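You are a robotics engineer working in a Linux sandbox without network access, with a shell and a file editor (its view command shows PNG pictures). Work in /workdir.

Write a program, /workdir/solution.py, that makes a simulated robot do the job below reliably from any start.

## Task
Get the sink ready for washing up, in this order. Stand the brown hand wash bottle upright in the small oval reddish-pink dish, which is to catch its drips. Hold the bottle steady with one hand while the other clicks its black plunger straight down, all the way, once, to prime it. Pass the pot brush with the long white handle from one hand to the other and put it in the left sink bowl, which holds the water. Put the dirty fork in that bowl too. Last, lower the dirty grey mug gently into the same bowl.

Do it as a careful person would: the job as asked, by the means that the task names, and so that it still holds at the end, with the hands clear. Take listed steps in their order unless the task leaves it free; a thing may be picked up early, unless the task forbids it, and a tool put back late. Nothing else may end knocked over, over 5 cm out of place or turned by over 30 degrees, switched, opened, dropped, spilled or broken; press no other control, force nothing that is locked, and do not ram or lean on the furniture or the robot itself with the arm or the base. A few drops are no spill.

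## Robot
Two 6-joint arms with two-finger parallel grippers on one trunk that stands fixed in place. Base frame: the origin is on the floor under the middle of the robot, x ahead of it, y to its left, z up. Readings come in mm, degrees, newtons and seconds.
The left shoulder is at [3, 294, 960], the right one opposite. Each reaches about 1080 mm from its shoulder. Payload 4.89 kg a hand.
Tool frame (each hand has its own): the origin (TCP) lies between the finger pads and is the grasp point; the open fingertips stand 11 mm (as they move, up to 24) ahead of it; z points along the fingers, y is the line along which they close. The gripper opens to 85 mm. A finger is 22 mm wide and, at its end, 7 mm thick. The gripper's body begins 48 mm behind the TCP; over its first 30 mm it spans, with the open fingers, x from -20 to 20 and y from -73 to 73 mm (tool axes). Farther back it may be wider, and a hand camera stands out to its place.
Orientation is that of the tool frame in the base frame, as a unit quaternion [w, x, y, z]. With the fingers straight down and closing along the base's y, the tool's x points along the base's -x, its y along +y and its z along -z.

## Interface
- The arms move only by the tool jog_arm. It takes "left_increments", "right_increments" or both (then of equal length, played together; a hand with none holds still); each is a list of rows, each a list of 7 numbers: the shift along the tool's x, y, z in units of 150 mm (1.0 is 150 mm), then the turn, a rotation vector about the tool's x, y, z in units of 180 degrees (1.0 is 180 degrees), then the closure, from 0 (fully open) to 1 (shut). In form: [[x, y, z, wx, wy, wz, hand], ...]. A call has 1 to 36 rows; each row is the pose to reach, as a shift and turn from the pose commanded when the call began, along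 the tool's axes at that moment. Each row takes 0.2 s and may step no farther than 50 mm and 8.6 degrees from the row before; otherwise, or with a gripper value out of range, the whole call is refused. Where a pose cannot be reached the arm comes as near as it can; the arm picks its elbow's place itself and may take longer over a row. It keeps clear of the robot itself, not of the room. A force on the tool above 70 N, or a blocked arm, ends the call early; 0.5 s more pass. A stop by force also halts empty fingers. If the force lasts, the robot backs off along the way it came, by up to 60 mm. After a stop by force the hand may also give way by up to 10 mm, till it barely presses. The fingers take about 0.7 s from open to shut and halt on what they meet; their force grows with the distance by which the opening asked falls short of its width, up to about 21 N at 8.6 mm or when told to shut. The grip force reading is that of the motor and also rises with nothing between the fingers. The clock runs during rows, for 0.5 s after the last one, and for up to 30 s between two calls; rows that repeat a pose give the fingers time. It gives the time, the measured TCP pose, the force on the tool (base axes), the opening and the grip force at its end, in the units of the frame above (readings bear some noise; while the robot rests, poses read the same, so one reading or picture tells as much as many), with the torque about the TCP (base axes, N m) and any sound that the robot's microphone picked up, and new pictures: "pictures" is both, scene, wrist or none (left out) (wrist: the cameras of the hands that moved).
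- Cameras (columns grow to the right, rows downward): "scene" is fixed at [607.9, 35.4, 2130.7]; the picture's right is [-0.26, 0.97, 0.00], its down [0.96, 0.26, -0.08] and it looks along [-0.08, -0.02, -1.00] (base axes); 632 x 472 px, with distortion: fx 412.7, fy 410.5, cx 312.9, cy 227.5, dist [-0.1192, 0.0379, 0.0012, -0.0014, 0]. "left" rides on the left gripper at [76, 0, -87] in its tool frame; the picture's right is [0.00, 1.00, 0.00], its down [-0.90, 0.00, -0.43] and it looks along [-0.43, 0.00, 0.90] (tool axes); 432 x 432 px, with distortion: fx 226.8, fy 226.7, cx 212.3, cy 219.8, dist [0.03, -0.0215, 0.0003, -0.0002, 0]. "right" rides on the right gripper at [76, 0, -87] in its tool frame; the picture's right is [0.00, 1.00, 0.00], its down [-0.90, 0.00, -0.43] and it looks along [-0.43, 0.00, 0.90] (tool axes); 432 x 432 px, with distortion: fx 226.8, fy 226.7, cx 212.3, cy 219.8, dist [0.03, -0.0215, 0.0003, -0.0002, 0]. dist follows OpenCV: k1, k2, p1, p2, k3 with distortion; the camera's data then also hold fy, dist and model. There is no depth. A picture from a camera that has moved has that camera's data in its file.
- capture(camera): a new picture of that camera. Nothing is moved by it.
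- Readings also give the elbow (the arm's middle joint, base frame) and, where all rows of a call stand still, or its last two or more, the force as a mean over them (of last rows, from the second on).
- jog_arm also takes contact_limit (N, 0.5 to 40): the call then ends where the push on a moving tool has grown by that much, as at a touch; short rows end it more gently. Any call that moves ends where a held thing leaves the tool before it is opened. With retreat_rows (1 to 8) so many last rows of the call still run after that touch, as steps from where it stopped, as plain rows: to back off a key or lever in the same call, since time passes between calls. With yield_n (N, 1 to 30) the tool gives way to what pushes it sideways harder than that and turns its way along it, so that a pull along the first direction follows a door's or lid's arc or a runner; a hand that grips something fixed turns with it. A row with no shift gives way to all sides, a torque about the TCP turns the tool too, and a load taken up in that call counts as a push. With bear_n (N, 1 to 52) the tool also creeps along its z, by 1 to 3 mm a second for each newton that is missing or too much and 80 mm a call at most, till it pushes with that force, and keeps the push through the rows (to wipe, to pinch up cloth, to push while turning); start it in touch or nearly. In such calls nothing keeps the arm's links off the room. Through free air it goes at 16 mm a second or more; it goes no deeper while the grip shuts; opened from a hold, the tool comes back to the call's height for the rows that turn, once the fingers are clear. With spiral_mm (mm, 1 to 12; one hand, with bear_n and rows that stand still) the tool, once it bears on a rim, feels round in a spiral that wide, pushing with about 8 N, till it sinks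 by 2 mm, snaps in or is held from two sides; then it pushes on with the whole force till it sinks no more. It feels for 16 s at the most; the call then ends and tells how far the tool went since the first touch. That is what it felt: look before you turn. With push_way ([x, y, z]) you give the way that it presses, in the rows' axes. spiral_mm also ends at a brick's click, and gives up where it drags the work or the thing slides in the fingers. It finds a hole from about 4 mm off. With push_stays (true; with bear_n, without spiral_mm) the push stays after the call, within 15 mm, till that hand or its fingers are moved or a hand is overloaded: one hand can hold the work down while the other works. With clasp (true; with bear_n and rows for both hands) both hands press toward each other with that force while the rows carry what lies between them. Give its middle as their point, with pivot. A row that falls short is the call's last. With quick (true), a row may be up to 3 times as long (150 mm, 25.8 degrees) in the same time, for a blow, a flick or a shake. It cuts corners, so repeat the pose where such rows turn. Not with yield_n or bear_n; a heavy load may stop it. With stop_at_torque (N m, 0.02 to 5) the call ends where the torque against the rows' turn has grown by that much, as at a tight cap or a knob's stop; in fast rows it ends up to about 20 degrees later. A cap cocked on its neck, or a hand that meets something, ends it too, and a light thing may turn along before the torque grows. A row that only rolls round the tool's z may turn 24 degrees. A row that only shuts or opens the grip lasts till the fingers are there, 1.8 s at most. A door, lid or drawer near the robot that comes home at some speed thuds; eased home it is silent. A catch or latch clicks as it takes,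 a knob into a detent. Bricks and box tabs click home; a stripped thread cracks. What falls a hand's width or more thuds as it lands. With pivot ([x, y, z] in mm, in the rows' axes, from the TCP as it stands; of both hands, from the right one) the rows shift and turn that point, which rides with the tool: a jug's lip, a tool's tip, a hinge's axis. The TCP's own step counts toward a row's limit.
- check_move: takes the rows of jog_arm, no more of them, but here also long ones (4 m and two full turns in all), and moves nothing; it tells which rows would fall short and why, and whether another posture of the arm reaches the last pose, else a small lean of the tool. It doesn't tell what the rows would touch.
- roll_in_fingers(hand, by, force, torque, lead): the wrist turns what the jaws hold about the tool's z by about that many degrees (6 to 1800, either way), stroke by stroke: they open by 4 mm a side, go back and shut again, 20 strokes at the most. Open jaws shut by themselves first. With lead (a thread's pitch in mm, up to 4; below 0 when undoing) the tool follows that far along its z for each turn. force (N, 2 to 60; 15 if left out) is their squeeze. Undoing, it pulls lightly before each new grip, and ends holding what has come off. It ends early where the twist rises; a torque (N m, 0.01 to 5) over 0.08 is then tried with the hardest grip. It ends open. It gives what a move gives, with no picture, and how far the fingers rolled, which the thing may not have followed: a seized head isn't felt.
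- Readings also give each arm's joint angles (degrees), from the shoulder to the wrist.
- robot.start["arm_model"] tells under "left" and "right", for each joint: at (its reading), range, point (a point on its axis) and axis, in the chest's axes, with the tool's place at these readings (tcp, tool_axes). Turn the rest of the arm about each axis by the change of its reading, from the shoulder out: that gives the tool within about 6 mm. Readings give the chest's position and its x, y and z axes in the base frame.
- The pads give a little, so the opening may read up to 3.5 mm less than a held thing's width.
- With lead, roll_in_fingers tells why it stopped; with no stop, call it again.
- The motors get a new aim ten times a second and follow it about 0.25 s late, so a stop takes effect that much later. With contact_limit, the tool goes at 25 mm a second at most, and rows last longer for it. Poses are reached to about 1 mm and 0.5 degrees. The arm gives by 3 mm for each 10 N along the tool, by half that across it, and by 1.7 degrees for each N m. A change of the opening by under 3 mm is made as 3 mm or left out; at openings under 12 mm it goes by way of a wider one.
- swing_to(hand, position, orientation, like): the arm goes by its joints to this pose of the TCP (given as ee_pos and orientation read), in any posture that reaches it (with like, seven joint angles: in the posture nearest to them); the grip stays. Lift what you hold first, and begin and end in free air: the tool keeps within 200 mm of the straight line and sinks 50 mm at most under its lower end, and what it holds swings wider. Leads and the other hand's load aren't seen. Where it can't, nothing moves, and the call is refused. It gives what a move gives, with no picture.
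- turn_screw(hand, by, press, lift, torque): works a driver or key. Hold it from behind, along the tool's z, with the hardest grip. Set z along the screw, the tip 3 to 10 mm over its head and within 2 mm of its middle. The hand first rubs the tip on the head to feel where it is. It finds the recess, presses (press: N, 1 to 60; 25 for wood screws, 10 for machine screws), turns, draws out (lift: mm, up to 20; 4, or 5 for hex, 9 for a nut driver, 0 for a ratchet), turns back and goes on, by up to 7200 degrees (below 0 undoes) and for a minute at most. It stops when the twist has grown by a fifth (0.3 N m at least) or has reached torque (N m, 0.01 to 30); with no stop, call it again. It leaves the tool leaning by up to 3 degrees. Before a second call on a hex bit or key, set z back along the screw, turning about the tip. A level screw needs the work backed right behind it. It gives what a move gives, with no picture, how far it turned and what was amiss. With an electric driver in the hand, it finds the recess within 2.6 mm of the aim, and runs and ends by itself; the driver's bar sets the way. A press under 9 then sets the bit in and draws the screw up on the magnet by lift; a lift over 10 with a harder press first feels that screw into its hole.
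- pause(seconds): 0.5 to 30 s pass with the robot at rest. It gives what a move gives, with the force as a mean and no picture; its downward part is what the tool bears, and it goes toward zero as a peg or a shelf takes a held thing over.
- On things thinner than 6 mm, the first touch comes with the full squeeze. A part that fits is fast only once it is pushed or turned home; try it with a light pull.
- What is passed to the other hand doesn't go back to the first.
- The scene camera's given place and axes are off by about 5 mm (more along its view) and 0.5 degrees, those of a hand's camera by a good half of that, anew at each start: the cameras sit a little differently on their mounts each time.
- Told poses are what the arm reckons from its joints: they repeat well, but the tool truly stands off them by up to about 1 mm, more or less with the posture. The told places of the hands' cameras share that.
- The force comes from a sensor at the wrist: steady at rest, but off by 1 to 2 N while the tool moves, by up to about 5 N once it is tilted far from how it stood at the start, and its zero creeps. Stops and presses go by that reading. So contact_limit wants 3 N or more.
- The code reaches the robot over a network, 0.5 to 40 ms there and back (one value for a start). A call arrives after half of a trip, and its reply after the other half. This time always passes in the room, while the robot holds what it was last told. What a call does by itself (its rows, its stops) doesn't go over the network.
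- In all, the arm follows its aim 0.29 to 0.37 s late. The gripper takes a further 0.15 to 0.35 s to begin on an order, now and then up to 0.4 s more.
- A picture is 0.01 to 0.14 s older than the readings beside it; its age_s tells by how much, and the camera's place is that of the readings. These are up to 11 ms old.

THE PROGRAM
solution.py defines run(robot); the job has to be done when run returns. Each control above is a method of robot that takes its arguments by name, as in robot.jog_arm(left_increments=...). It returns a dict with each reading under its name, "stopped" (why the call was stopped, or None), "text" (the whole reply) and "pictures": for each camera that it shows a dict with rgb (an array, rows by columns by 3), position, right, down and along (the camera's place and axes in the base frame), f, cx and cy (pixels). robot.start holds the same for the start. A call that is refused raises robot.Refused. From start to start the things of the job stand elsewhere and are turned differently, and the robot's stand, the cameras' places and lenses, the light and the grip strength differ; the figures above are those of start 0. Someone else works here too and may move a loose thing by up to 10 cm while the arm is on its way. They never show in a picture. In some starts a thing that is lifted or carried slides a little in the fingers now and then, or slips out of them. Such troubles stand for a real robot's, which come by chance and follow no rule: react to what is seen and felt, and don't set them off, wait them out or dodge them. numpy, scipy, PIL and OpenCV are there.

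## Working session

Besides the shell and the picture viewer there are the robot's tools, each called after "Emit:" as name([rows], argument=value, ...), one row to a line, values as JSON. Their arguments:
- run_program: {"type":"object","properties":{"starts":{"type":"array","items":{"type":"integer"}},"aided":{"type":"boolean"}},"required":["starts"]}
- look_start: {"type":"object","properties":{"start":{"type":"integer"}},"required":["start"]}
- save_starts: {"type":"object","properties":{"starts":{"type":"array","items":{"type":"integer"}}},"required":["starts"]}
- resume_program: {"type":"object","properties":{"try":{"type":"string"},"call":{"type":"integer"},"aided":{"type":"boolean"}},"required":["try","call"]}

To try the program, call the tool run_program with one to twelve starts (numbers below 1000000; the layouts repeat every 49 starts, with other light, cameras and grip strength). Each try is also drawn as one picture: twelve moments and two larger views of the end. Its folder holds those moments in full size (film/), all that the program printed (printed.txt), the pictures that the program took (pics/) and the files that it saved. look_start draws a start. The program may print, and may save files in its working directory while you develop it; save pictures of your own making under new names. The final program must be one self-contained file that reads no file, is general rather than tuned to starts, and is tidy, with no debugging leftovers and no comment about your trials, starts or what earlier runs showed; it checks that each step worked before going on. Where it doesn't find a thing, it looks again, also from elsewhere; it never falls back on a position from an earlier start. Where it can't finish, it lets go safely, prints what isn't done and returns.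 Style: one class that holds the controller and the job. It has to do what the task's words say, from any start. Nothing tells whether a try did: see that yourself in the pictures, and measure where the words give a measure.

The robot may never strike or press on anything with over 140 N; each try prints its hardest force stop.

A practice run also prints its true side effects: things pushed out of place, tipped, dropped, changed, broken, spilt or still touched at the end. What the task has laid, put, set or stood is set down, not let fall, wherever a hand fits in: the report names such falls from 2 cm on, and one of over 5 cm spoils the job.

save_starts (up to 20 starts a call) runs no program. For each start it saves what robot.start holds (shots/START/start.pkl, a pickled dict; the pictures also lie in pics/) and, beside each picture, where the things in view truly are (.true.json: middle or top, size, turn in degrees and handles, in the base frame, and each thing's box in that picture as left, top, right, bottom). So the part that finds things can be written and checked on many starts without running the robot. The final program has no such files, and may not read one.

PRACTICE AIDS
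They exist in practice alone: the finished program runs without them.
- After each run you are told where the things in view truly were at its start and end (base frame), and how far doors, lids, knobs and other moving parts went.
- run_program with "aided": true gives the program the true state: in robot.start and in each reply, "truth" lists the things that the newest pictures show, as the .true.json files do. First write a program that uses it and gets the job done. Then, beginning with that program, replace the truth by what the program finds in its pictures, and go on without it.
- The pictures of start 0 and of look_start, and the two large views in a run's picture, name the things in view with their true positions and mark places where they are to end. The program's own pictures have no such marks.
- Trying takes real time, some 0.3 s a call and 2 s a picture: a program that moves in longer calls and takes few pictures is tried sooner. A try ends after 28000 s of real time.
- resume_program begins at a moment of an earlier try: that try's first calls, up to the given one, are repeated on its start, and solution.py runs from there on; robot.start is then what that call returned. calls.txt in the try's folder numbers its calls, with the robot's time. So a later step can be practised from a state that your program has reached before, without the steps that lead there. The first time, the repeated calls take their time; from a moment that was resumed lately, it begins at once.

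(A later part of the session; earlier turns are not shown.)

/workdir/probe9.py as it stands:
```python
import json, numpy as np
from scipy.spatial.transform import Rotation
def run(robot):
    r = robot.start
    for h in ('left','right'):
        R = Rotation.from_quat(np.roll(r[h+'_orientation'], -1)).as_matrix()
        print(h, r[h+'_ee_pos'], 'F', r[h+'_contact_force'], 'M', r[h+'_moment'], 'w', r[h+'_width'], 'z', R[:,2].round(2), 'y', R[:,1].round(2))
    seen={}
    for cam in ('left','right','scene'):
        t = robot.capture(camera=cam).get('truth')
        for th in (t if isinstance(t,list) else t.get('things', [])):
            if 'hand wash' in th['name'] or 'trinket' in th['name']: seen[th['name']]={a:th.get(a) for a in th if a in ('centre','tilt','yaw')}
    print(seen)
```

```bash
cd /workdir && cat src/3_job.py | sed -n 1,420p
```

```text
# ------------------------------------------------------------------ the job

TRIES = 8
STANDOFF, HOVER = 85.0, 45.0
SAG = 30.0  # more room under the bottle, which can slide a long way down in the fingers before they lose it
FINGERS = slice(22, 54)  # among the spheres round an arm, its gripper and its load
FROM_ABOVE, FROM_THE_SIDE = (90, 75, 60), (35, 50, 20)  # dips of a camera's view, the best first
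SURE_MATCH, FAIR_MATCH = 5.0, 2.0
LOOK_FIRST = {"mug": (-200, 610), "dish": (-250, 350), "bottle": (240, 170), "fork": (-270, -250), "brush": (-12, -420)}
GRIP_OPENING = {"bottle": 44.0, "brush": 40.0, "fork": 36.0, "mug": 32.0}
HELD_WIDTH = {"bottle": (19.0, 30.0), "brush": (4.0, 24.0), "fork": (1.5, 16.0), "mug": (1.5, 12.0)}


def grips(name):
    """Tool poses in the frame of a thing that take hold of it, and how awkward each is."""
    if name == "bottle":
        return carrying_grips()
    if name == "mug":
        round_rim, lean, side = grid(np.arange(60, 301, 15), (-20, 0, 20), (-90, 90))
        return (turn("z", round_rim) @ shift(MUG_WALL, 0, MUG_HEIGHT - 17) @ pointing(side, 90 + lean),
                np.abs(lean) / 15)
    if name == "fork":
        along, side, roll, lean = grid((2, -18, -38, -58), (0, 180), (-12, 0, 12), (-24, -12, 0, 12, 24))
        rise = 0.6 + 0.35 * np.abs(roll) + 0.12 * np.abs(lean)  # keeps the lowest corner of the fingers off the ground
        return (shift(0, 0, rise) @ handle_grips(along, side, roll, lean, fingertip(8)),
                (2 - along) / 10 + np.abs(roll) / 3 + np.abs(lean) / 6)
    along, side, roll, lean = grid((-50, -4, 24), (0, 180), (-32, -16, -8, 0, 8, 16, 32), (-24, -8, 0, 8, 16, 32))
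    return (handle_grips(along, side, roll, lean, 12),
            np.abs(along + 4) / 8 + (180 - side) / 45 + (roll / 20) ** 2 + (lean / 24) ** 2)


def collar_grips(height, aheads):
    """Grips from the side that have the bottle's collar so far ahead of the TCP, and how awkward each is."""
    heading, dip, roll, ahead = grid(np.arange(0, 360, 7.5), (4, 12, 20), (0, 180), aheads)
    return shift(0, 0, height) @ pointing(heading, dip, roll) @ shift(0, 0, -ahead), roll / 360 + ahead / 5


def carrying_grips():
    """Grips on the collar, best with a finger under the nozzle, which then catches the bottle if it slides."""
    holds, awkward = collar_grips(COLLAR - 1, (0, 4, 8))
    across, facing_nozzle, _ = holds[:, :3, 2].T
    return holds, awkward + np.interp(np.abs(across) + 0.1 * np.sign(facing_nozzle), (0.45, 0.65), (4, 0))


def steadying_grips():
    """Grips that leave the nozzle room to go down: low, shallow, and best not with the hand rising under it."""
    holds, awkward = collar_grips(COLLAR - 6, 10)
    _, facing_nozzle, upward = holds[:, :3, 2].T
    camera_on_top = holds[:, 2, 0] > 0  # from there, the brown bottle hardly shows against the dish
    return holds, awkward - upward * (16 * (facing_nozzle > 0.4) + 8 * camera_on_top)


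def handle_grips(along, side, roll, lean, ahead):
    """Grips from above on a handle that lies along x, `ahead` of the TCP, rolled round it and leaning along it."""
    return shift(along, 0, 0) @ turn("x", roll) @ turn("y", lean) @ pointing(side, 90) @ shift(0, 0, -ahead)


class SinkJob:
    """The controller of both arms and the steps of the job."""

    def __init__(self, robot):
        self.robot = robot
        self.reading = robot.start
        self.random = np.random.default_rng(0)
        self.opening = dict.fromkeys(HANDS, OPEN)  # as last asked for
        self.load = dict.fromkeys(HANDS)           # name of the held thing and its pose in the tool frame
        self.things = {}                           # poses of the things that lie or stand somewhere
        self.booked = {}                           # poses that are kept free for things yet to come
        self.unseen = []                           # boxes to keep out of until they have been looked into
        self.mount = {}                            # how far each hand's camera sits off its told place
        self.rest = {}
        self.sink = np.eye(4)
        self.taker = None                          # the hand that the brush has been passed to
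        self.failures = 0                          # of the step in hand

    # ---- readings

    def pose(self, hand):
        pose = shift(*self.reading[hand + "_ee_pos"])
        pose[:3, :3] = Rotation.from_quat(np.roll(self.reading[hand + "_orientation"], -1)).as_matrix()
        return pose

    def joints(self, hand):
        return np.delete(self.reading[hand + "_joint angles"], 2)

    def width(self, hand):
        return self.reading[hand + "_width"]

    def force(self, hand):
        return np.array(self.reading[hand + "_contact_force"], float)

    def moment(self, hand):
        return np.array(self.reading[hand + "_moment"], float)

    def in_sink_frame(self, points):
        return apply(np.linalg.inv(self.sink), points)

    # ---- clearance and the choice of poses

    def riders(self, opening, load):
        """Spheres round a gripper and what it holds, in the tool frame."""
        spheres = gripper_spheres(opening)
        return np.vstack([spheres, carried(load[1], BULK[load[0]])]) if load else spheres

    def bulk(self, hand, tool=None, opening=None):
        """Spheres round an arm, where it stands or with the tool at the given pose."""
        tool, links = arm_frames(hand, self.joints(hand) if tool is None else arm_joints(hand, tool))
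        links[..., ELBOW, 3] += ELBOW_ROOM
        riders = self.riders(self.width(hand), self.load[hand]) if opening is None else gripper_spheres(opening)
        return np.concatenate([links, carried(tool, riders)], -2)

    def gaps(self, hand, joints, opening, load=None, spare=(), partner=None):
        """Room round each sphere of an arm, its gripper and its load; things named in `spare` do not count."""
        tool, links = arm_frames(hand, joints)
        body = np.concatenate([links[..., 2:, :], carried(tool, self.riders(opening, load))], -2)
        points, local = body[..., :3], self.in_sink_frame(body[..., :3])
        shy = {"brush": (0, 0, 0, 14)} if self.taker == OTHER[hand] else {}  # the first hand must not touch it again
        others = [carried(pose, BULK[name] + shy.get(name, 0)) for name, pose in self.things.items()
                  if name not in spare]
        room = sphere_distance(points, self.bulk(OTHER[hand]) if partner is None else partner)
        room[..., ELBOW.start - 2:ELBOW.stop - 2] -= ELBOW_ROOM
        room = np.min([room, kitchen_distance(local), box_distance(local, self.unseen), box_distance(points, STAND)], 0)
        if others:
            room = np.minimum(room, sphere_distance(points, np.vstack(others)))
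        own = links[..., :16, :] + np.outer(np.arange(16) == 15, (0, 0, 0, 20))  # the forearm thickens at its end
        room[..., 19:] = np.minimum(room[..., 19:], sphere_distance(points[..., 19:, :], own))
        return room - body[..., 3]

    def strain(self, hand, tools, opening, load=None, spare=(), partner=None, resting=False):
        """A cost for tool poses that grows near obstacles and joint limits; infinite where they cannot be taken."""
        joints = arm_joints(hand, tools)
        slack = posture_slack(joints, opening)
        cost = np.full(slack.shape, np.inf)
        able = slack > 1
        if able.any():
            gaps = self.gaps(hand, joints[able], opening, load, spare, partner)
            gaps[:, FINGERS] += 2 * min(self.failures, 4)  # they feel their way, and the room may have been misjudged
            if resting:
                gaps[:, -len(BULK[load[0]]):] += 12
            crowding = np.exp(-np.maximum(gaps, -20) / 12)
            total = 8 * crowding[:, :FINGERS.start].max(1) + 3 * length(crowding[:, FINGERS.start:])
            cost[able] = np.where(gaps.min(1) > -2.5, total + 4 * np.exp(-slack[able] / 8), np.inf)
        return cost

    def rest_bulk(self, hand):
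        return self.bulk(hand, self.rest[hand], OPEN)

    def whim(self, shape):
        """Costs drawn by chance, so that a choice that has failed is not made again and again."""
        return self.random.uniform(0, min(self.failures, 4), shape)

    def effort(self, hand, tools):
        """A small cost for the way to these poses."""
        way = length((arm_joints(hand, tools) - self.joints(hand)) * JOINT_LEVER)
        return way / 1500 + self.whim(way.shape)

    # ---- motion

    def play(self, hand, poses, **options):
        """Run the tool through the poses, one a row. Tells whether nothing stopped it."""
        base = self.pose(hand)
        for part in np.array_split(poses, (len(poses) + 35) // 36):
            steps = np.linalg.inv(base) @ part
            rows = np.c_[place_of(steps) / 150, Rotation.from_matrix(steps[:, :3, :3]).as_rotvec() / np.pi,
                         np.full(len(part), 1 - self.opening[hand] / OPEN)]
            self.reading = self.robot.jog_arm(**{hand + "_increments": rows.tolist()}, **options)
            if self.reading["stopped"] or apart(self.pose(hand), part[-1])[0] > 25:
                return False
            base = part[-1]
        return True

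    def follow(self, hand, way, pace, **options):
        """Go along a fine chain of poses, at most `pace` mm a row."""
        return self.play(hand, paced(way, pace, arm_joints(hand, way)), **options)

    def line(self, hand, goal, pace=20.0, **options):
        """Go straight to a pose."""
        return self.follow(hand, blend(self.pose(hand), goal, [0, 1]), pace, **options)

    def feel(self, hand, goal, limit=4.0, pace=4.0):
        """Go slowly toward a pose and stop at a touch. Tells whether it got there untouched."""
        return self.line(hand, goal, pace, contact_limit=limit)

    def set_fingers(self, hand, opening):
        if opening != self.opening[hand]:
            self.opening[hand] = opening
            self.play(hand, self.pose(hand)[None].repeat(2, 0))

    def route(self, hand, goal, margin):
        """A fine chain of tool poses on a clear way to the goal, or None.

        An empty hand is led by its joints. A loaded one is led through space, so that it turns about the
        vertical and its load stays over the counter.
        """
        start, load = self.pose(hand), self.load[hand]
        hangs = [load, ("bottle", load[1] @ shift(0, 0, -SAG))] if load and load[0] == "bottle" else [load]
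        if load:
            change = goal[:3, :3] @ start[:3, :3].T
            twist = np.degrees(np.arctan2(change[1, 0] - change[0, 1], change[0, 0] + change[1, 1]))
            tilted = turn("z", -twist) @ goal
            wound = (arm_joints(hand, goal) - self.joints(hand)) @ [-1, 0, 0, 0, 0, 1] * SIDE[hand]
            twist += 360 * np.round((wound - twist) / 360) * (abs(start[2, 2]) > 0.8)
            scale = np.array([1, 1, 1, 3.5, 3.5 * apart(start, tilted)[1] + 1])
            ends = np.array([np.r_[place_of(start), 0, 0], np.r_[place_of(goal), twist, 1]]) * scale
            spread = np.array([110, 110, 110, 130, 0])

            def posture(states):
                x, y, z, yaw, share = (states / scale).T
                tools = turn("z", yaw) @ blend(start, tilted, share)
                tools[:, :3, 3] = np.c_[x, y, z]
                return arm_joints(hand, tools)
        else:
            ends = np.array([arm_joints(hand, start), arm_joints(hand, goal)]) * JOINT_LEVER
            spread = np.array([170, 170, 170, 120, 90, 40])

            def posture(states):
                return states / JOINT_LEVER

        def room(joints):
            gaps = np.hstack([self.gaps(hand, joints, self.width(hand), hang) for hang in hangs])
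            inland = np.full(len(joints), 999.0)
            if load:
                middle = apply(arm_frames(hand, joints)[0] @ load[1], np.array([MIDDLE[load[0]]]))
                inland = self.in_sink_frame(middle)[:, 0, 0] - COUNTER_EDGE - 30
            return np.c_[gaps, inland, 5 * posture_slack(joints, self.width(hand))]

        at_ends = room(posture(ends)) - 1

        def clear(states):
            near_ends = at_ends + 0.15 * np.maximum(length(states[:, None] - ends) - 10, 0)[..., None]
            return np.all(room(posture(states)) >= np.minimum(margin, near_ends.min(1)), 1)

        def draw(count):
            between = ends[0] + self.random.uniform(-0.1, 1.1) * (ends[1] - ends[0])
            return between + self.random.normal(0, spread) * min(0.6 + count / 60, 2.5)

        way = connect(ends[0], ends[1], clear, draw)
        if way is None:
            return None
        states = np.vstack([np.linspace(a, b, int(length(b - a) / 6) + 2)[1:] for a, b in zip(way, way[1:])])
        return np.concatenate([[start], arm_frames(hand, posture(states))[0]])

    def travel(self, hand, goal):
        """Go to a pose round all obstacles. Tells whether it got there, with its load if it has one."""
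        def arrived():
            distance, angle = apart(self.pose(hand), goal)
            return distance < 12 and angle < 3

        for margin in (30, 20, 12, 12):
            way = None if arrived() else self.route(hand, goal, margin)
            if way is None:
                continue
            self.play(hand, np.concatenate([paced(way, 28 if self.load[hand] else 44, arm_joints(hand, way)), [goal]]))
            if self.load[hand] and not self.holds(hand):
                return False
            if self.reading["stopped"]:
                behind = way[:np.argmin(np.add(*apart(way, self.pose(hand)))) + 1][:-16:-1]
                self.follow(hand, np.concatenate([[self.pose(hand)], behind]), 15)
                return False
        return arrived()

    def park(self, hand):
        """Take an empty hand back to its side. Out of a cramped place it first feels its way back along the fingers."""
        for _ in range(4):
            if self.travel(hand, self.rest[hand]) or apart(self.pose(hand), self.rest[hand])[0] < 80:
                return
            behind = self.pose(hand) @ shift(0, 0, -40)
            if np.isfinite(self.strain(hand, behind[None], self.width(hand), spare=self.things)[0]):
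                self.feel(hand, behind, limit=6)
        raise RuntimeError(f"the {hand} arm found no way back to its side")

    def back_off(self, hand, distance=STANDOFF):
        """Draw the hand back along its fingers."""
        self.line(hand, self.pose(hand) @ shift(0, 0, -distance), 12)

    def holds(self, hand):
        """Whether the fingers are shut on a load; one that has slipped out is struck off."""
        if self.load[hand] and self.width(hand) < 1:
            name, in_tool = self.load[hand]
            self.things[name], self.load[hand] = shift(0, 0, -80) @ self.pose(hand) @ in_tool, None  # somewhere below
            print(f"The {name} has slipped from the {hand} hand.")
        return self.load[hand] is not None

    def pinch(self, hand, name, pose):
        """Shut the fingers on a thing, and open them again unless it is as wide as it should be."""
        self.set_fingers(hand, 0.0)
        low, high = HELD_WIDTH[name]
        if low <= self.width(hand) <= high:
            self.load[hand] = name, np.linalg.inv(self.pose(hand)) @ pose
            self.things.pop(name, None)
        else:
            self.set_fingers(hand, GRIP_OPENING[name])
        return self.holds(hand)

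    # ---- looking

    def view(self, camera, screens=()):
        """A new picture, ready for matching; the arms and the given spheres hide what lies behind them."""
        picture = dict(self.robot.capture(camera=camera)["pictures"][camera])
        if camera in HANDS:
            picture["position"] = picture["position"] + self.pose(camera)[:3, :3] @ self.mount[camera]
        return prepare(picture, np.vstack([*(self.bulk(hand, opening=self.width(hand)) for hand in HANDS), *screens]))

    def look_at(self, hand, point, dips=FROM_ABOVE, along=(0, 0, 0), partner=None):
        """Bring a hand's camera to face a point with nothing in between, best `along` a line if one is given.

        Tells whether that could be done.
        """
        heading, dip, roll, distance = grid(np.arange(0, 360, 20), dips, (0, 180), (300, 375))
        camera = shift(*point) @ pointing(heading, dip, roll) @ shift(0, 0, -distance) @ turn("z", 90)
        tools = camera @ turn("x", -12) @ np.linalg.inv(CAMERA_MOUNT)
        sight = np.linspace(point, place_of(camera), 9, axis=1)[:, 2:]
        free = np.minimum(kitchen_distance(self.in_sink_frame(sight)),
                          sphere_distance(sight, self.bulk(OTHER[hand], opening=self.width(OTHER[hand]))))
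        cost = self.strain(hand, tools, self.width(hand), partner=partner) + self.effort(hand, tools) + distance / 150
        cost += np.abs(dip - dips[0]) / 30 + 4 * np.exp(-np.maximum(free.min(1), -20) / 20)
        cost -= 8 * np.abs(camera[:, :3, 2] @ along)
        return any(self.travel(hand, tools[i]) for i in np.argsort(cost)[:3] if np.isfinite(cost[i]))

    def last_place(self, name):
        """The x, y and heading in the sink frame at which a thing was last seen, or None."""
        return flat(np.linalg.inv(self.sink) @ self.things[name]) if name in self.things else None

    def spot(self, name, hand, around=None):
        """Seek a thing in a new picture, near its last place or widely round another. Tells whether it is there."""
        poses = {load[0]: self.pose(holder) @ load[1] for holder, load in self.load.items() if load} | self.things
        hiding = [carried(poses["bottle"], BULK["bottle"])] if name == "dish" and "bottle" in poses else []
        views, before, last = [self.view(hand, hiding)], self.things.get(name), self.last_place(name)
        middle, reach = (last, 120) if around is None else (around, 220)
        pose, match = locate(name, views, self.sink, middle, reach, self.random, last, self.last_place("dish"))
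        if name == "bottle" and before is not None and (around is not None or not upright(before)):
            fallen = locate_fallen(views, self.sink, self.random, around, before)
            pose, match = fallen if fallen[1] > match else (pose, match)
        stayed = pose is not None and before is not None and apart(pose, before)[0] < 12
        if match < (FAIR_MATCH if stayed else SURE_MATCH):
            return False
        if stayed and around is None and name in ("bottle", "mug") and upright(before):
            pose[:3, :3] = before[:3, :3]  # from close by, their heading hardly shows
        self.things[name] = pose
        return True

    def watch(self, hand, point, ahead=()):
        """Let the other hand's camera face a hand's load from the side, clear of the tool poses that lie ahead."""
        sweep = np.vstack([self.bulk(hand, tool) for tool in (self.pose(hand), *ahead, self.rest[hand])])
        self.look_at(OTHER[hand], point, FROM_THE_SIDE, self.pose(hand)[:3, 1], sweep)

    def spot_load(self, hand):
        """Look with both hands' cameras how a load now sits in the fingers. Gives its pose."""
        name, in_tool = self.load[hand]
        seen, match = locate_held(name, [self.view(camera) for camera in HANDS], self.pose(hand), in_tool, self.random)
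        if match > SURE_MATCH:
            self.load[hand] = name, seen
        return self.pose(hand) @ self.load[hand][1]

    def search_for(self, name):
        """Look where a thing was last seen, then ever farther from there. Gives the hand that sees it, or None."""
        first = self.last_place(name)[:2] if name in self.things else np.array(LOOK_FIRST[name], float)
        places = np.transpose(grid((-250, -10, 230), np.arange(-650, 1100, 240)))
        places = places[np.isfinite(surface_height(*places.T))]
        for x, y in [first, *places[np.argsort(length(places - first))]]:
            height = np.nan_to_num(surface_height(x, y), nan=COUNTER) + MIDDLE[name][2]
            point = place_of(self.sink @ shift(x, y, height))
            for hand in HANDS if point[1] > 0 else HANDS[::-1]:
                self.park(OTHER[hand])
                dips = FROM_THE_SIDE if name == "bottle" and height > COUNTER else FROM_ABOVE
                if self.look_at(hand, point, dips) and self.spot(name, hand, (x, y)):
                    return hand
        self.things.pop(name, None)
        return None

    def find(self, name):
        hand = self.search_for(name)
        if hand is None:
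            raise RuntimeError(f"the {name} is nowhere to be seen")
        return hand

    def find_sink(self):
        for _ in range(3):
            views = [self.view(camera) for camera in (*HANDS, "scene")]
            self.sink, match = locate_sink(views, self.random)
            if match > 30:
                closer, match = locate_sink(views[:2], self.random, self.sink)
                self.sink = closer if match > 15 else self.sink
                return
            for hand in HANDS:
                self.line(hand, shift(-20, 70 * SIDE[hand], 30) @ self.pose(hand))
        raise RuntimeError("the sink is nowhere to be seen")

    def check_cameras(self):
        for hand in HANDS:
            picture = self.robot.start["pictures"][hand]
            offset, match = mount_error(picture, self.pose(hand), self.width(hand), self.random)
            self.mount[hand] = offset * (match > SURE_MATCH)

    def survey(self):
        """Find the sink, a resting pose for each arm at its own side, and the things of the job."""
        self.check_cameras()
        self.find_sink()
        for hand in HANDS:
            x, y, z = grid((250, 330), (480, 560, 640), (1280, 1380))
            tools = shift(x, SIDE[hand] * y, z) @ pointing(0, 90)
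            self.rest[hand] = tools[np.argmin(self.strain(hand, tools, OPEN) + (640 - y) / 400 + z / 1000)]
        self.unseen = [(COUNTER_EDGE + 15, WALL, -900, 1330, COUNTER, COUNTER + MUG_HEIGHT)]
        for name in ("mug", "dish", "bottle", "fork"):
            self.search_for(name)
        self.unseen = []

    # ---- taking hold and setting down

    def berths(self, name, aside=False):
        """Poses in which a thing may be set down, at its goal or aside on the counter, and how poor each is."""
        if aside:
            x, y, yaw = grid(np.arange(-260, 200, 50), np.arange(-600, 1100, 60), np.arange(0, 360, 30))
            poses = lying(name, np.c_[x, y, yaw])
            body = carried(poses, BULK[name])
            x, y = body[..., 0], body[..., 1]
            firm = np.isfinite(surface_height(x, y)) & (x > COUNTER_EDGE + 30) & (basin_inset(body) < -35)
            cost = np.where(firm.all(1), np.abs((self.sink @ poses)[:, 1, 3]) / 60, np.inf)
```

```bash
cd /workdir && cat src/3_job.py | sed -n 420,860p
```

```text
            cost = np.where(firm.all(1), np.abs((self.sink @ poses)[:, 1, 3]) / 60, np.inf)
        elif name == "bottle":
            twist = np.arange(0, 360, 7.5)
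            return (self.things["dish"] @ shift(0, 0, DISH_FLOOR) @ turn("z", twist),
                    (np.abs(wrap(twist, 180)) / 25) ** 1.5)
        else:
            steps = np.arange(-110, 111, 22)
            x, y, yaw, slant = grid(steps, steps, np.arange(0, 360, 15), (0, 10, 20, 29) if name == "brush" else 0)
            afloat = np.maximum(WATER - 4, BOWL_FLOOR + 22 + 90 * np.sin(np.radians(slant)))
            poses = shift(x, y, afloat if name == "brush" else BOWL_FLOOR) @ turn("z", yaw) @ turn("y", slant)
            x, y, _, radius = carried(poses, BULK[name]).T
            inside = np.min(np.minimum(130 - np.abs(x), 145 - np.abs(y)) - radius, 0)
            cost = 2 * np.exp(-inside / 14) + slant / 5
        poses, cost = poses[cost < 18], cost[cost < 18]
        taken = [carried(np.linalg.inv(self.sink) @ pose, BULK[other])
                 for other, pose in [*self.things.items(), *self.booked.items()] if other != name]
        taken = np.vstack(taken + [DRAIN] * (name != "brush")) * (1, 1, 0, 1)
        body = carried(poses, BULK[name])
        room = np.min(sphere_distance(body[..., :3] * (1, 1, 0), taken) - body[..., 3], 1)
        return self.sink @ poses, cost + 4 * np.exp(-np.maximum(room, -30) / 14)

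    def berth_strain(self, hand, load, tools, partner=None):
        """The strain of coming down to these tool poses with a load, and of drawing back without it."""
        opening, spare = GRIP_OPENING[load[0]], self.spared(load[0])
        total = self.strain(hand, tools, opening, load, spare, partner, resting=True)
        able = np.isfinite(total)
        for clear in (shift(0, 0, HOVER) @ tools[able], tools[able] @ shift(0, 0, -STANDOFF)):
            total[able] += self.strain(hand, clear, opening, None, spare, partner) / 2
        return total

    def best_berth(self, hand, load, berths, shunned=(), unreached=()):
        """The tool pose that best sets a load down in one of the berths, and its cost.

        It is best unlike the shunned poses, and nearer in posture to the present pose than to the unreached ones.
        """
        tools, partner = berths[0] @ np.linalg.inv(load[1]), self.rest_bulk(OTHER[hand])
        cost = berths[1] + self.effort(hand, tools)
        for distance, angle in (apart(tools, tool) for tool in shunned):
            cost += 4 * (distance < 50) + 8 * (angle < 25)
        for tool in unreached:
            joints = arm_joints(hand, tools)
            cost += 30 * (length(joints - arm_joints(hand, tool)) < length(joints - self.joints(hand)))
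        best, total = cheapest(cost, lambda part: self.berth_strain(hand, load, tools[part], partner), 150)
        return (None, total) if best is None else (tools[best], total)

    @staticmethod
    def spared(name):
        """The things that are no obstacle while this one is handled."""
        return ("bottle", "dish") if name == "bottle" else (name,)

    def berth_cost(self, name, aside=False):
        """A function of a hand and its grip that tells how well the thing could then be set down."""
        berths = self.berths(name, aside)
        return lambda hand, hold: self.best_berth(hand, (name, np.linalg.inv(hold)), berths)[1]

    def best_grip(self, name, hands, onward, among=None):
        """The hand and the grip that suit both the thing's place and the `onward` cost of what follows."""
        holds, awkward = among or grips(name)
        tools, spare = self.things[name] @ holds, self.spared(name)
        costs, choices = [], []
        for hand in hands:
            cost = awkward + self.effort(hand, tools)
            for back, weight in ((0, 1.0), (STANDOFF / 2, 0.5), (STANDOFF, 0.5)):
                cost += weight * self.strain(hand, tools @ shift(0, 0, -back), GRIP_OPENING[name], None, spare,
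                                             self.rest_bulk(OTHER[hand]))
            shortlist = np.argsort(cost)[:30]
            costs += list(cost[shortlist])
            choices += [(hand, hold) for hold in holds[shortlist]]
        best, _ = cheapest(np.array(costs), lambda part: onward(*choices[part[0]]))
        return (None, None) if best is None else choices[best]

    def grasp(self, name, hand, hold):
        """Shut a hand on a thing, looking again on the last stretch. Tells whether it holds it."""
        planned = self.things[name]

        def still_there():
            return self.spot(name, hand) and max(np.divide(apart(planned, self.things[name]), (18, 12))) < 1

        self.park(OTHER[hand])
        self.set_fingers(hand, GRIP_OPENING[name])
        if not self.travel(hand, planned @ hold @ shift(0, 0, -STANDOFF)):
            return False
        for back in (0.45 * STANDOFF, 0.0):
            if not still_there():
                break
            untouched = self.feel(hand, self.things[name] @ hold @ shift(0, 0, -back), limit=6)
        else:
            if still_there() and apart(self.pose(hand), self.things[name] @ hold)[0] < 9:
                if not untouched:
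                    self.back_off(hand, 1.5)
                if self.pinch(hand, name, self.things[name]):
                    return True
        self.back_off(hand, STANDOFF + place_of(np.linalg.inv(planned @ hold) @ self.pose(hand))[2])
        return False

    def lift(self, name, hand, hold):
        """Take hold of a thing and lift it. Tells whether it came along."""
        if self.grasp(name, hand, hold):
            self.line(hand, shift(0, 0, 14) @ self.pose(hand), 5)
            if self.holds(hand):
                self.back_off(hand, 50)
        return self.holds(hand)

    def put_down(self, hand, aside=False):
        """Carry the load to a berth and let go of it there. Tells whether it did; if not, the load has slipped out.

        A load that comes to rest too high may stand on something, and is taken to another berth. If it rests
        just as high there, it has slid down in the fingers.
        """
        name, shunned, unreached, leeway = self.load[hand][0], [], [], 9.0
        hover, into_dish = HOVER + SAG * (name == "bottle"), name == "bottle" and not aside
        while self.holds(hand):
            self.park(OTHER[hand])
            goal, _ = self.best_berth(hand, self.load[hand], self.berths(name, aside), shunned, unreached)
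            if goal is None or len(shunned) == TRIES:
                raise RuntimeError(f"there is no place within reach for the {name}")
            shunned.append(goal)
            if not self.travel(hand, shift(0, 0, hover) @ goal):
                unreached.append(goal)
                continue
            aim = self.guide_bottle(hand, goal) if into_dish else goal
            if aim is not None and self.lower(hand, aim):
                height = place_of(self.pose(hand) - aim)[2]
                if self.bottle_sits(hand) if into_dish else height < leeway:
                    self.release(hand)
                    return True
                leeway = height + 4
            self.line(hand, shift(0, 0, max(hover - place_of(self.pose(hand) - goal)[2], 15)) @ self.pose(hand), 8)
        return False

    def guide_bottle(self, hand, goal):
        """Bring the bottle upright close over the dish, with both in view. Gives the tool pose that sets it down.

        Gives None where the dish has been moved or the bottle sits so that this takes a new plan.
        """
        berth = goal @ self.load[hand][1]
        self.watch(hand, place_of(berth) + [0, 0, 70], (goal, goal @ shift(0, 0, -STANDOFF)))
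        for height in (HOVER - 10, 20):
            if not self.holds(hand):
                return None
            self.spot_load(hand)
            self.spot("dish", OTHER[hand])
            offset = place_of(self.things["dish"] - berth) * (1, 1, 0)
            goal = shift(*offset) @ berth @ np.linalg.inv(self.load[hand][1])
            if length(offset) > 20 or np.isinf(self.berth_strain(hand, self.load[hand], goal[None])[0]):
                return None
            self.line(hand, shift(0, 0, height) @ goal, 5)
        return goal

    def bottle_sits(self, hand):
        """Whether the held bottle is seen to stand upright on the floor of the dish."""
        bottle = self.spot_load(hand)
        self.spot("dish", OTHER[hand])
        offset = place_of(bottle - self.things["dish"] @ shift(0, 0, DISH_FLOOR))
        return length(offset[:2]) < 15 and offset[2] < 9 and upright(bottle)

    def lower(self, hand, goal):
        """Lower the load toward its berth till it comes to rest. Tells whether it is still held."""
        afloat = self.load[hand][0] == "brush" and place_of(goal)[2] < COUNTER
        for _ in range(2):
            self.feel(hand, shift(0, 0, 0 if afloat else -12) @ goal, pace=3)
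            if not self.holds(hand) or place_of(self.pose(hand) - goal)[2] < 4:
                break
        return self.holds(hand)

    def release(self, hand):
        name, in_tool = self.load[hand]
        self.things[name], self.load[hand] = self.pose(hand) @ in_tool, None
        if name == "bottle":
            self.duck(hand)
        self.set_fingers(hand, GRIP_OPENING[name])
        self.back_off(hand)

    def duck(self, hand):
        """If the bottle has slid in the fingers, loosen them and bring them down, so that its nozzle cannot catch.

        After a long slide a finger may be wedged between nozzle and collar; it comes free as the hand turns level.
        """
        tool, opening = self.pose(hand), GRIP_OPENING["bottle"]
        slid, dip = place_of(tool - self.things["bottle"])[2] - COLLAR, np.degrees(np.arctan(tool[2, 2] / tool[2, 0]))
        share, depth = grid((1.0, 0.7, 0.0) if slid > 20 else 0.0, slid * np.array([1.0, 0.6, 0.3]))
        level = tool @ turn("y", -dip * share)
        low = shift(0, 0, -depth) @ level
        able = np.isfinite(sum(self.strain(hand, low @ shift(0, 0, -back), opening, None, self.spared("bottle"))
                               for back in (0, STANDOFF)))
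        if slid > 5 and able.any():
            self.set_fingers(hand, 33.0)
            self.line(hand, shift(0, 0, -3) @ tool, 2)
            self.line(hand, shift(0, 0, -5) @ level[np.argmax(able)], 2)
            self.set_fingers(hand, opening)
            self.feel(hand, low[np.argmax(able)], limit=7)

    def lay_out(self, name, hands=HANDS):
        """Bring a thing that no hand can take further as it lies to the counter between the arms."""
        hand, hold = self.best_grip(name, hands, self.berth_cost(name, aside=True))
        if hand is None:
            print(f"No hand can get at the {name} where it seems to be.")
        elif self.lift(name, hand, hold):
            self.put_down(hand, aside=True)

    def fetch(self, name, hands, onward):
        """Take a thing up with the grip that best suits the `onward` cost. Gives the hand that holds it, or None."""
        hand, hold = self.best_grip(name, hands, onward)
        if hand is None:
            self.lay_out(name, hands)
        return hand if hand and self.lift(name, hand, hold) else None

    # ---- the steps

    def bottle_in_dish(self):
        if not self.spot("dish", self.find("bottle")):
            self.find("dish")
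        bottle = self.things["bottle"]
        return upright(bottle) and length(place_of(bottle - self.things["dish"])[:2]) < 18

    def stand_bottle(self):
        self.find("dish")
        self.find("bottle")
        hand = self.fetch("bottle", HANDS, self.berth_cost("bottle"))
        return hand and self.put_down(hand) and self.bottle_in_dish()

    def keep_bottle_standing(self):
        return self.bottle_in_dish() or self.stand_bottle()

    def presses(self, holder, hold, bottle):
        """Tool poses of the other hand with its shut fingertips on the plunger, and their cost."""
        heading, dip = grid(np.arange(0, 360, 15), (90, 80, 70))
        top = place_of(bottle @ shift(0, 0, PUMP_TOP + 11 * np.cos(np.radians(dip))))  # aslant, an edge touches first
        tools = shift(*top.T) @ pointing(heading, dip) @ shift(0, 0, -fingertip(0))
        partner = self.bulk(holder, bottle @ hold, 26.0)
        strain = sum(self.strain(OTHER[holder], shift(0, 0, rise) @ tools, 0.0, None, ("bottle",), partner)
                     for rise in (-PUMP_STROKE, 50))
        return tools, strain + (90 - dip) / 5

    def press(self, holder):
        """Push the plunger of the held bottle down with the other hand. Tells whether it went all the way."""
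        presser, in_tool = OTHER[holder], self.load[holder][1]
        tools, cost = self.presses(holder, np.linalg.inv(in_tool), self.pose(holder) @ in_tool)
        touch = tools[np.argmin(cost + self.effort(presser, tools))]
        self.set_fingers(presser, 0.0)
        if not self.travel(presser, shift(0, 0, 50) @ touch):
            return False
        self.line(presser, shift(0, 0, 3) @ touch, 6)
        idle, steady, downward = self.force(presser), self.moment(holder), -self.pose(presser)[2, :3]
        self.play(presser, self.pose(presser)[None].repeat(30, 0), bear_n=26, push_way=downward.tolist())
        depth, push = place_of(touch - self.pose(presser))[2], (self.force(presser) - idle)[2]
        on_fingers = length(self.moment(holder) - steady) > 0.25  # the nozzle may have come down on them too soon
        self.line(presser, shift(0, 0, 50) @ touch, 8)
        return (1.3 if on_fingers else -3) < depth - PUMP_STROKE < 8 and push > 18

    def prime_pump(self):
        if not self.keep_bottle_standing():
            return False
        bottle = self.things["bottle"]
        holder, hold = self.best_grip("bottle", HANDS, lambda hand, hold: self.presses(hand, hold, bottle)[1].min(),
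                                      steadying_grips())
        if holder is None or not self.grasp("bottle", holder, hold):
            return False
        try:
            pressed = self.press(holder)
            self.park(OTHER[holder])
        finally:
            self.release(holder)
        return pressed

    def tail_grips(self, taker):
        """The grips with which a hand may take the brush over by its tail, and their cost up to its berth."""
        roll, lean = grid((-15, 0, 15), (-10, -22, -34, -46, -58))
        holds, onward = handle_grips(-78, 0, roll, lean, 5), self.berth_cost("brush")
        return holds, np.abs(roll) / 30 + np.abs(lean) / 40 + [onward(taker, hold) for hold in holds]

    def taking_strain(self, giver, tool, brush, holds):
        """The strain of each of the other hand's grips on a brush that a hand holds out."""
        partner = np.vstack([self.bulk(giver, tool, 15.0), carried(brush, BULK["brush"][-2:])])
        return sum(self.strain(OTHER[giver], brush @ holds @ shift(0, 0, -back), GRIP_OPENING["brush"], None,
                               ("brush",), partner) for back in (0, STANDOFF))

    def best_meeting(self, giver, in_tool, holds, onward):
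        """The tool pose in which a hand best holds the brush out to the other one, and its cost."""
        middle = np.clip(self.in_sink_frame(np.zeros((1, 3)))[0, 1], -60, 400)
        x, y, z, yaw = grid((-190, -110), np.arange(middle + 90, min(middle - 100, 0), -90), (1000, 1110),
                            np.arange(0, 360, 20))
        brushes = self.sink @ shift(x, y, z) @ turn("z", yaw)
        tools = brushes @ np.linalg.inv(in_tool)
        cost = self.strain(giver, tools, 15.0, ("brush", in_tool), ("brush",), self.rest_bulk(OTHER[giver]))
        drawn_back = arm_joints(giver, tools @ shift(0, 0, -STANDOFF))
        cost[posture_slack(drawn_back, GRIP_OPENING["brush"]) < 1] = np.inf
        cost += length(np.c_[x + 110, y, z - 1000]) / 80 + self.whim(len(cost))  # best low over the bowl, as it drips

        def taking(part):
            return np.min(onward - onward.min() + self.taking_strain(giver, tools[part[0]], brushes[part[0]], holds))

        best, total = cheapest(cost + onward.min(), taking)
        return (None, total) if best is None else (tools[best], total)

    def pass_brush(self, giver):
        """Hand the brush over in the air. Tells whether the other hand has it.

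        If not, it has slipped out, or it sat so badly in the fingers that it has been laid down for a new grip.
        """
        taker = OTHER[giver]
        self.set_fingers(taker, GRIP_OPENING["brush"])
        takes = self.tail_grips(taker)
        for _ in range(2):
            self.park(taker)
            meeting, _ = self.best_meeting(giver, self.load[giver][1], *takes)
            if meeting is not None and self.travel(giver, meeting) and self.take_over(giver, *takes):
                self.taker, self.load[giver] = taker, None
                self.set_fingers(giver, GRIP_OPENING["brush"])
                self.back_off(giver)
                self.park(giver)
                return self.holds(taker)
            if not self.holds(giver):
                return False
        self.put_down(giver, aside=True)
        return False

    def take_over(self, giver, holds, onward):
        """Let the other hand look how the brush is held out, and shut on its tail. Tells whether it has a hold."""
        taker = OTHER[giver]
        self.watch(giver, place_of(self.pose(giver)))
        if not self.holds(giver):
            return False
        brush = self.spot_load(giver)
        cost = onward + self.taking_strain(giver, self.pose(giver), brush, holds)
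        tool = brush @ holds[np.argmin(cost)]
        if np.isinf(cost.min()) or not self.travel(taker, tool @ shift(0, 0, -STANDOFF)):
            return False
        self.feel(taker, tool, limit=6)
        if apart(self.pose(taker), tool)[0] < 8 and self.pinch(taker, "brush", brush):
            return True
        self.line(taker, tool @ shift(0, 0, -STANDOFF), 12)
        return False

    def book_mug_berth(self):
        """Keep the best place for the mug free of the brush and the fork."""
        if "mug" in self.things:
            hand, hold = self.best_grip("mug", HANDS, self.berth_cost("mug"))
            if hand:
                in_tool = np.linalg.inv(hold)
                self.booked["mug"] = self.best_berth(hand, ("mug", in_tool), self.berths("mug"))[0] @ in_tool

    def move_brush(self):
        if self.taker:  # it slipped out after the pass, and must not go back to the first hand
            return self.put_in_bowl("brush", [self.taker])
        self.book_mug_berth()
        self.find("brush")
        takes = {hand: self.tail_grips(OTHER[hand]) for hand in HANDS}
        giver = self.fetch("brush", HANDS,
                           lambda hand, hold: self.best_meeting(hand, np.linalg.inv(hold), *takes[hand])[1])
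        return giver and self.pass_brush(giver) and self.put_down(self.taker) and self.settled("brush", self.taker)

    def put_in_bowl(self, name, hands=HANDS):
        """Set a thing down in the left bowl. One that has slipped into it is taken up again and set down."""
        finder = self.find(name)
        slipped_in = self.in_bowl(name) and self.settled(name, finder)
        if slipped_in and self.best_grip(name, hands, self.berth_cost(name))[0] is None:
            print(f"The {name} has slipped into the left bowl, and no hand can get at it to set it down anew.")
            return True
        hand = self.fetch(name, hands, self.berth_cost(name))
        return hand and self.put_down(hand) and self.settled(name, hand)

    def in_bowl(self, name):
        return name in self.things and bowl_inset(self.last_place(name), "left") > 0

    def settled(self, name, hand):
        """Look into the left bowl to see how its contents have settled. Tells whether the thing is among them."""
        if self.look_at(hand, place_of(self.sink) + [0, 0, WATER]):
            for thing in filter(self.in_bowl, ("brush", "fork", "mug")):
                self.spot(thing, hand)
        return self.in_bowl(name)

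    def let_go(self):
        """Set down whatever is still held, on the counter or else on what lies below it."""
        for hand in HANDS:
            with contextlib.suppress(RuntimeError):
                if self.load[hand]:
                    self.put_down(hand, aside=True)
            if self.load[hand]:
                self.feel(hand, shift(0, 0, BOWL_FLOOR - place_of(self.pose(hand))[2]) @ self.pose(hand))
                self.release(hand)

    def run(self):
        steps = [("stand the bottle in the dish", self.stand_bottle),
                 ("prime the pump", self.prime_pump),
                 ("pass the brush into the left bowl", self.move_brush),
                 ("put the fork into the left bowl", lambda: self.put_in_bowl("fork")),
                 ("lower the mug into the left bowl", lambda: self.put_in_bowl("mug")),
                 ("see that the bottle still stands in the dish", self.keep_bottle_standing)]
        try:
            self.survey()
            while steps:
                if steps[0][1]():
                    print("Done:", steps.pop(0)[0])
                    self.failures = 0
                elif self.failures < TRIES:
                    self.failures += 1
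                else:
                    raise RuntimeError("try after try has failed")
            for hand in HANDS:
                self.park(hand)
        except (RuntimeError, self.robot.Refused) as trouble:
            print(f"Stopped: {trouble}.")
            print("Not done:", "; ".join(words for words, _ in steps) or "clearing the hands away")
            self.let_go()


def run(robot):
    SinkJob(robot).run()
```

```bash
cd /workdir && cat src/3_job.py | sed -n 860,1100p; cp probe9.py solution.py
```

```text
(no output)
```

Emit:
resume_program(try="079_start199", call=67, aided=true)

```text
start 199: the program ran to its end; ended at 159 s after 3 calls; force stops 0; side effects: none; picture: runs/084_start199/film.png
truly, at the start (base frame, mm): hand wash bottle middle [893.0, 37.0, 1007.0], turned -49.0 degrees; trinket dish middle [401.0, 319.0, 919.0], turned 18.0 degrees; black hand wash pump middle [891.0, 35.0, 1122.0], slid to -0.0 (shut 0.0, open 12.0); pot brush middle [639.0, -622.0, 770.0], turned 12.0 degrees; left sink bowl top [638.0, -145.0, 751.0], turned -90.0 degrees; dirty fork middle [350.0, -400.0, 921.0], turned -90.0 degrees; dirty mug middle [431.0, 572.0, 957.0], turned 92.0 degrees
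truly, at the end (base frame, mm): hand wash bottle middle [388.0, 315.0, 1007.0], turned 3.0 degrees; trinket dish middle [401.0, 319.0, 919.0], turned 17.0 degrees; black hand wash pump middle [388.0, 312.0, 1122.0], slid to -0.0 (shut 0.0, open 12.0); pot brush middle [639.0, -622.0, 770.0], turned 12.0 degrees; left sink bowl top [638.0, -145.0, 751.0], turned -90.0 degrees; dirty fork middle [350.0, -400.0, 921.0], turned -90.0 degrees; dirty mug middle [431.0, 572.0, 957.0], turned 92.0 degrees; dish rack middle [705.0, 276.0, 1012.0], turned -90.0 degrees; utensil drawer middle [507.0, 376.0, 748.0], slid to 0.0 (shut 0.0, open 400.0); cutlery holder middle [714.0, 155.0, 995.0], turned -90.0 degrees; dish rack drip tray middle [705.0, 276.0, 918.0], turned -90.0 degrees
truly, parts that move: black hand wash pump slides from 0 (shut) to 12 (open) mm: -0 at the start, -0 to -0 on the way, -0 at the end; utensil drawer slides from 0 (shut) to 400 (open) mm: 0 at the start, 0 to 0 on the way, 0 at the end
left [330.8, 640.5, 1279.8] F [0.5, -0.2, -0.3] M [0.03, 0.06, 0.01] w 0.0 z [ 0. -0. -1.] y [-0.  1. -0.]
right [343.8, 257.1, 1086.4] F [2.1, 1.0, 2.6] M [-0.22, 0.25, 0.05] w 44.8 z [ 0.66  0.75 -0.07] y [-0.75  0.66  0.  ]
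{'hand wash bottle': {'centre': [388.0, 315.0, 1007.0], 'yaw': 3.0, 'tilt': 0}, 'trinket dish': {'centre': [401.0, 319.0, 919.0], 'yaw': 17.0, 'tilt': 0}, 'black hand wash pump': {'centre': [388.0, 312.0, 1122.0]}}
```

Emit:
resume_program(try="079_start199", call=66, aided=true)

```text
start 199: the program ran to its end; ended at 156 s after 3 calls; force stops 0; side effects: amber soap is still touched; picture: runs/085_start199/film.png
truly, at the start (base frame, mm): hand wash bottle middle [893.0, 37.0, 1007.0], turned -49.0 degrees; trinket dish middle [401.0, 319.0, 919.0], turned 18.0 degrees; black hand wash pump middle [891.0, 35.0, 1122.0], slid to -0.0 (shut 0.0, open 12.0); pot brush middle [639.0, -622.0, 770.0], turned 12.0 degrees; left sink bowl top [638.0, -145.0, 751.0], turned -90.0 degrees; dirty fork middle [350.0, -400.0, 921.0], turned -90.0 degrees; dirty mug middle [431.0, 572.0, 957.0], turned 92.0 degrees
truly, at the end (base frame, mm): hand wash bottle middle [394.0, 326.0, 1008.0], turned 11.0 degrees; trinket dish middle [401.0, 319.0, 919.0], turned 17.0 degrees; black hand wash pump middle [393.0, 326.0, 1123.0], slid to -0.0 (shut 0.0, open 12.0); pot brush middle [639.0, -622.0, 770.0], turned 12.0 degrees; left sink bowl top [638.0, -145.0, 751.0], turned -90.0 degrees; dirty fork middle [350.0, -400.0, 921.0], turned -90.0 degrees; dirty mug middle [431.0, 572.0, 957.0], turned 92.0 degrees; dish rack middle [705.0, 276.0, 1012.0], turned -90.0 degrees; dish rack drip tray middle [705.0, 276.0, 918.0], turned -90.0 degrees; utensil drawer middle [507.0, 376.0, 748.0], slid to 0.0 (shut 0.0, open 400.0); cutlery holder middle [714.0, 155.0, 995.0], turned -90.0 degrees; baking pan middle [822.0, 245.0, 1120.0], turned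 -90.0 degrees
truly, parts that move: black hand wash pump slides from 0 (shut) to 12 (open) mm: -0 at the start, -0 to -0 on the way, -0 at the end; utensil drawer slides from 0 (shut) to 400 (open) mm: 0 at the start, 0 to 0 on the way, 0 at the end
left [330.9, 640.5, 1279.8] F [0.5, -0.2, -0.1] M [0.04, 0.06, 0.01] w 0.0 z [ 0. -0. -1.] y [-0.  1. -0.]
right [399.5, 320.5, 1079.8] F [2.2, 0.3, 1.4] M [-0.24, 0.24, 0.07] w 44.5 z [ 0.66  0.75 -0.07] y [-0.75  0.66 -0.  ]
{'hand wash bottle': {'centre': [394.0, 326.0, 1008.0], 'yaw': 11.0, 'tilt': 1}, 'trinket dish': {'centre': [401.0, 319.0, 919.0], 'yaw': 17.0, 'tilt': 0}, 'black hand wash pump': {'centre': [393.0, 326.0, 1123.0]}}
```

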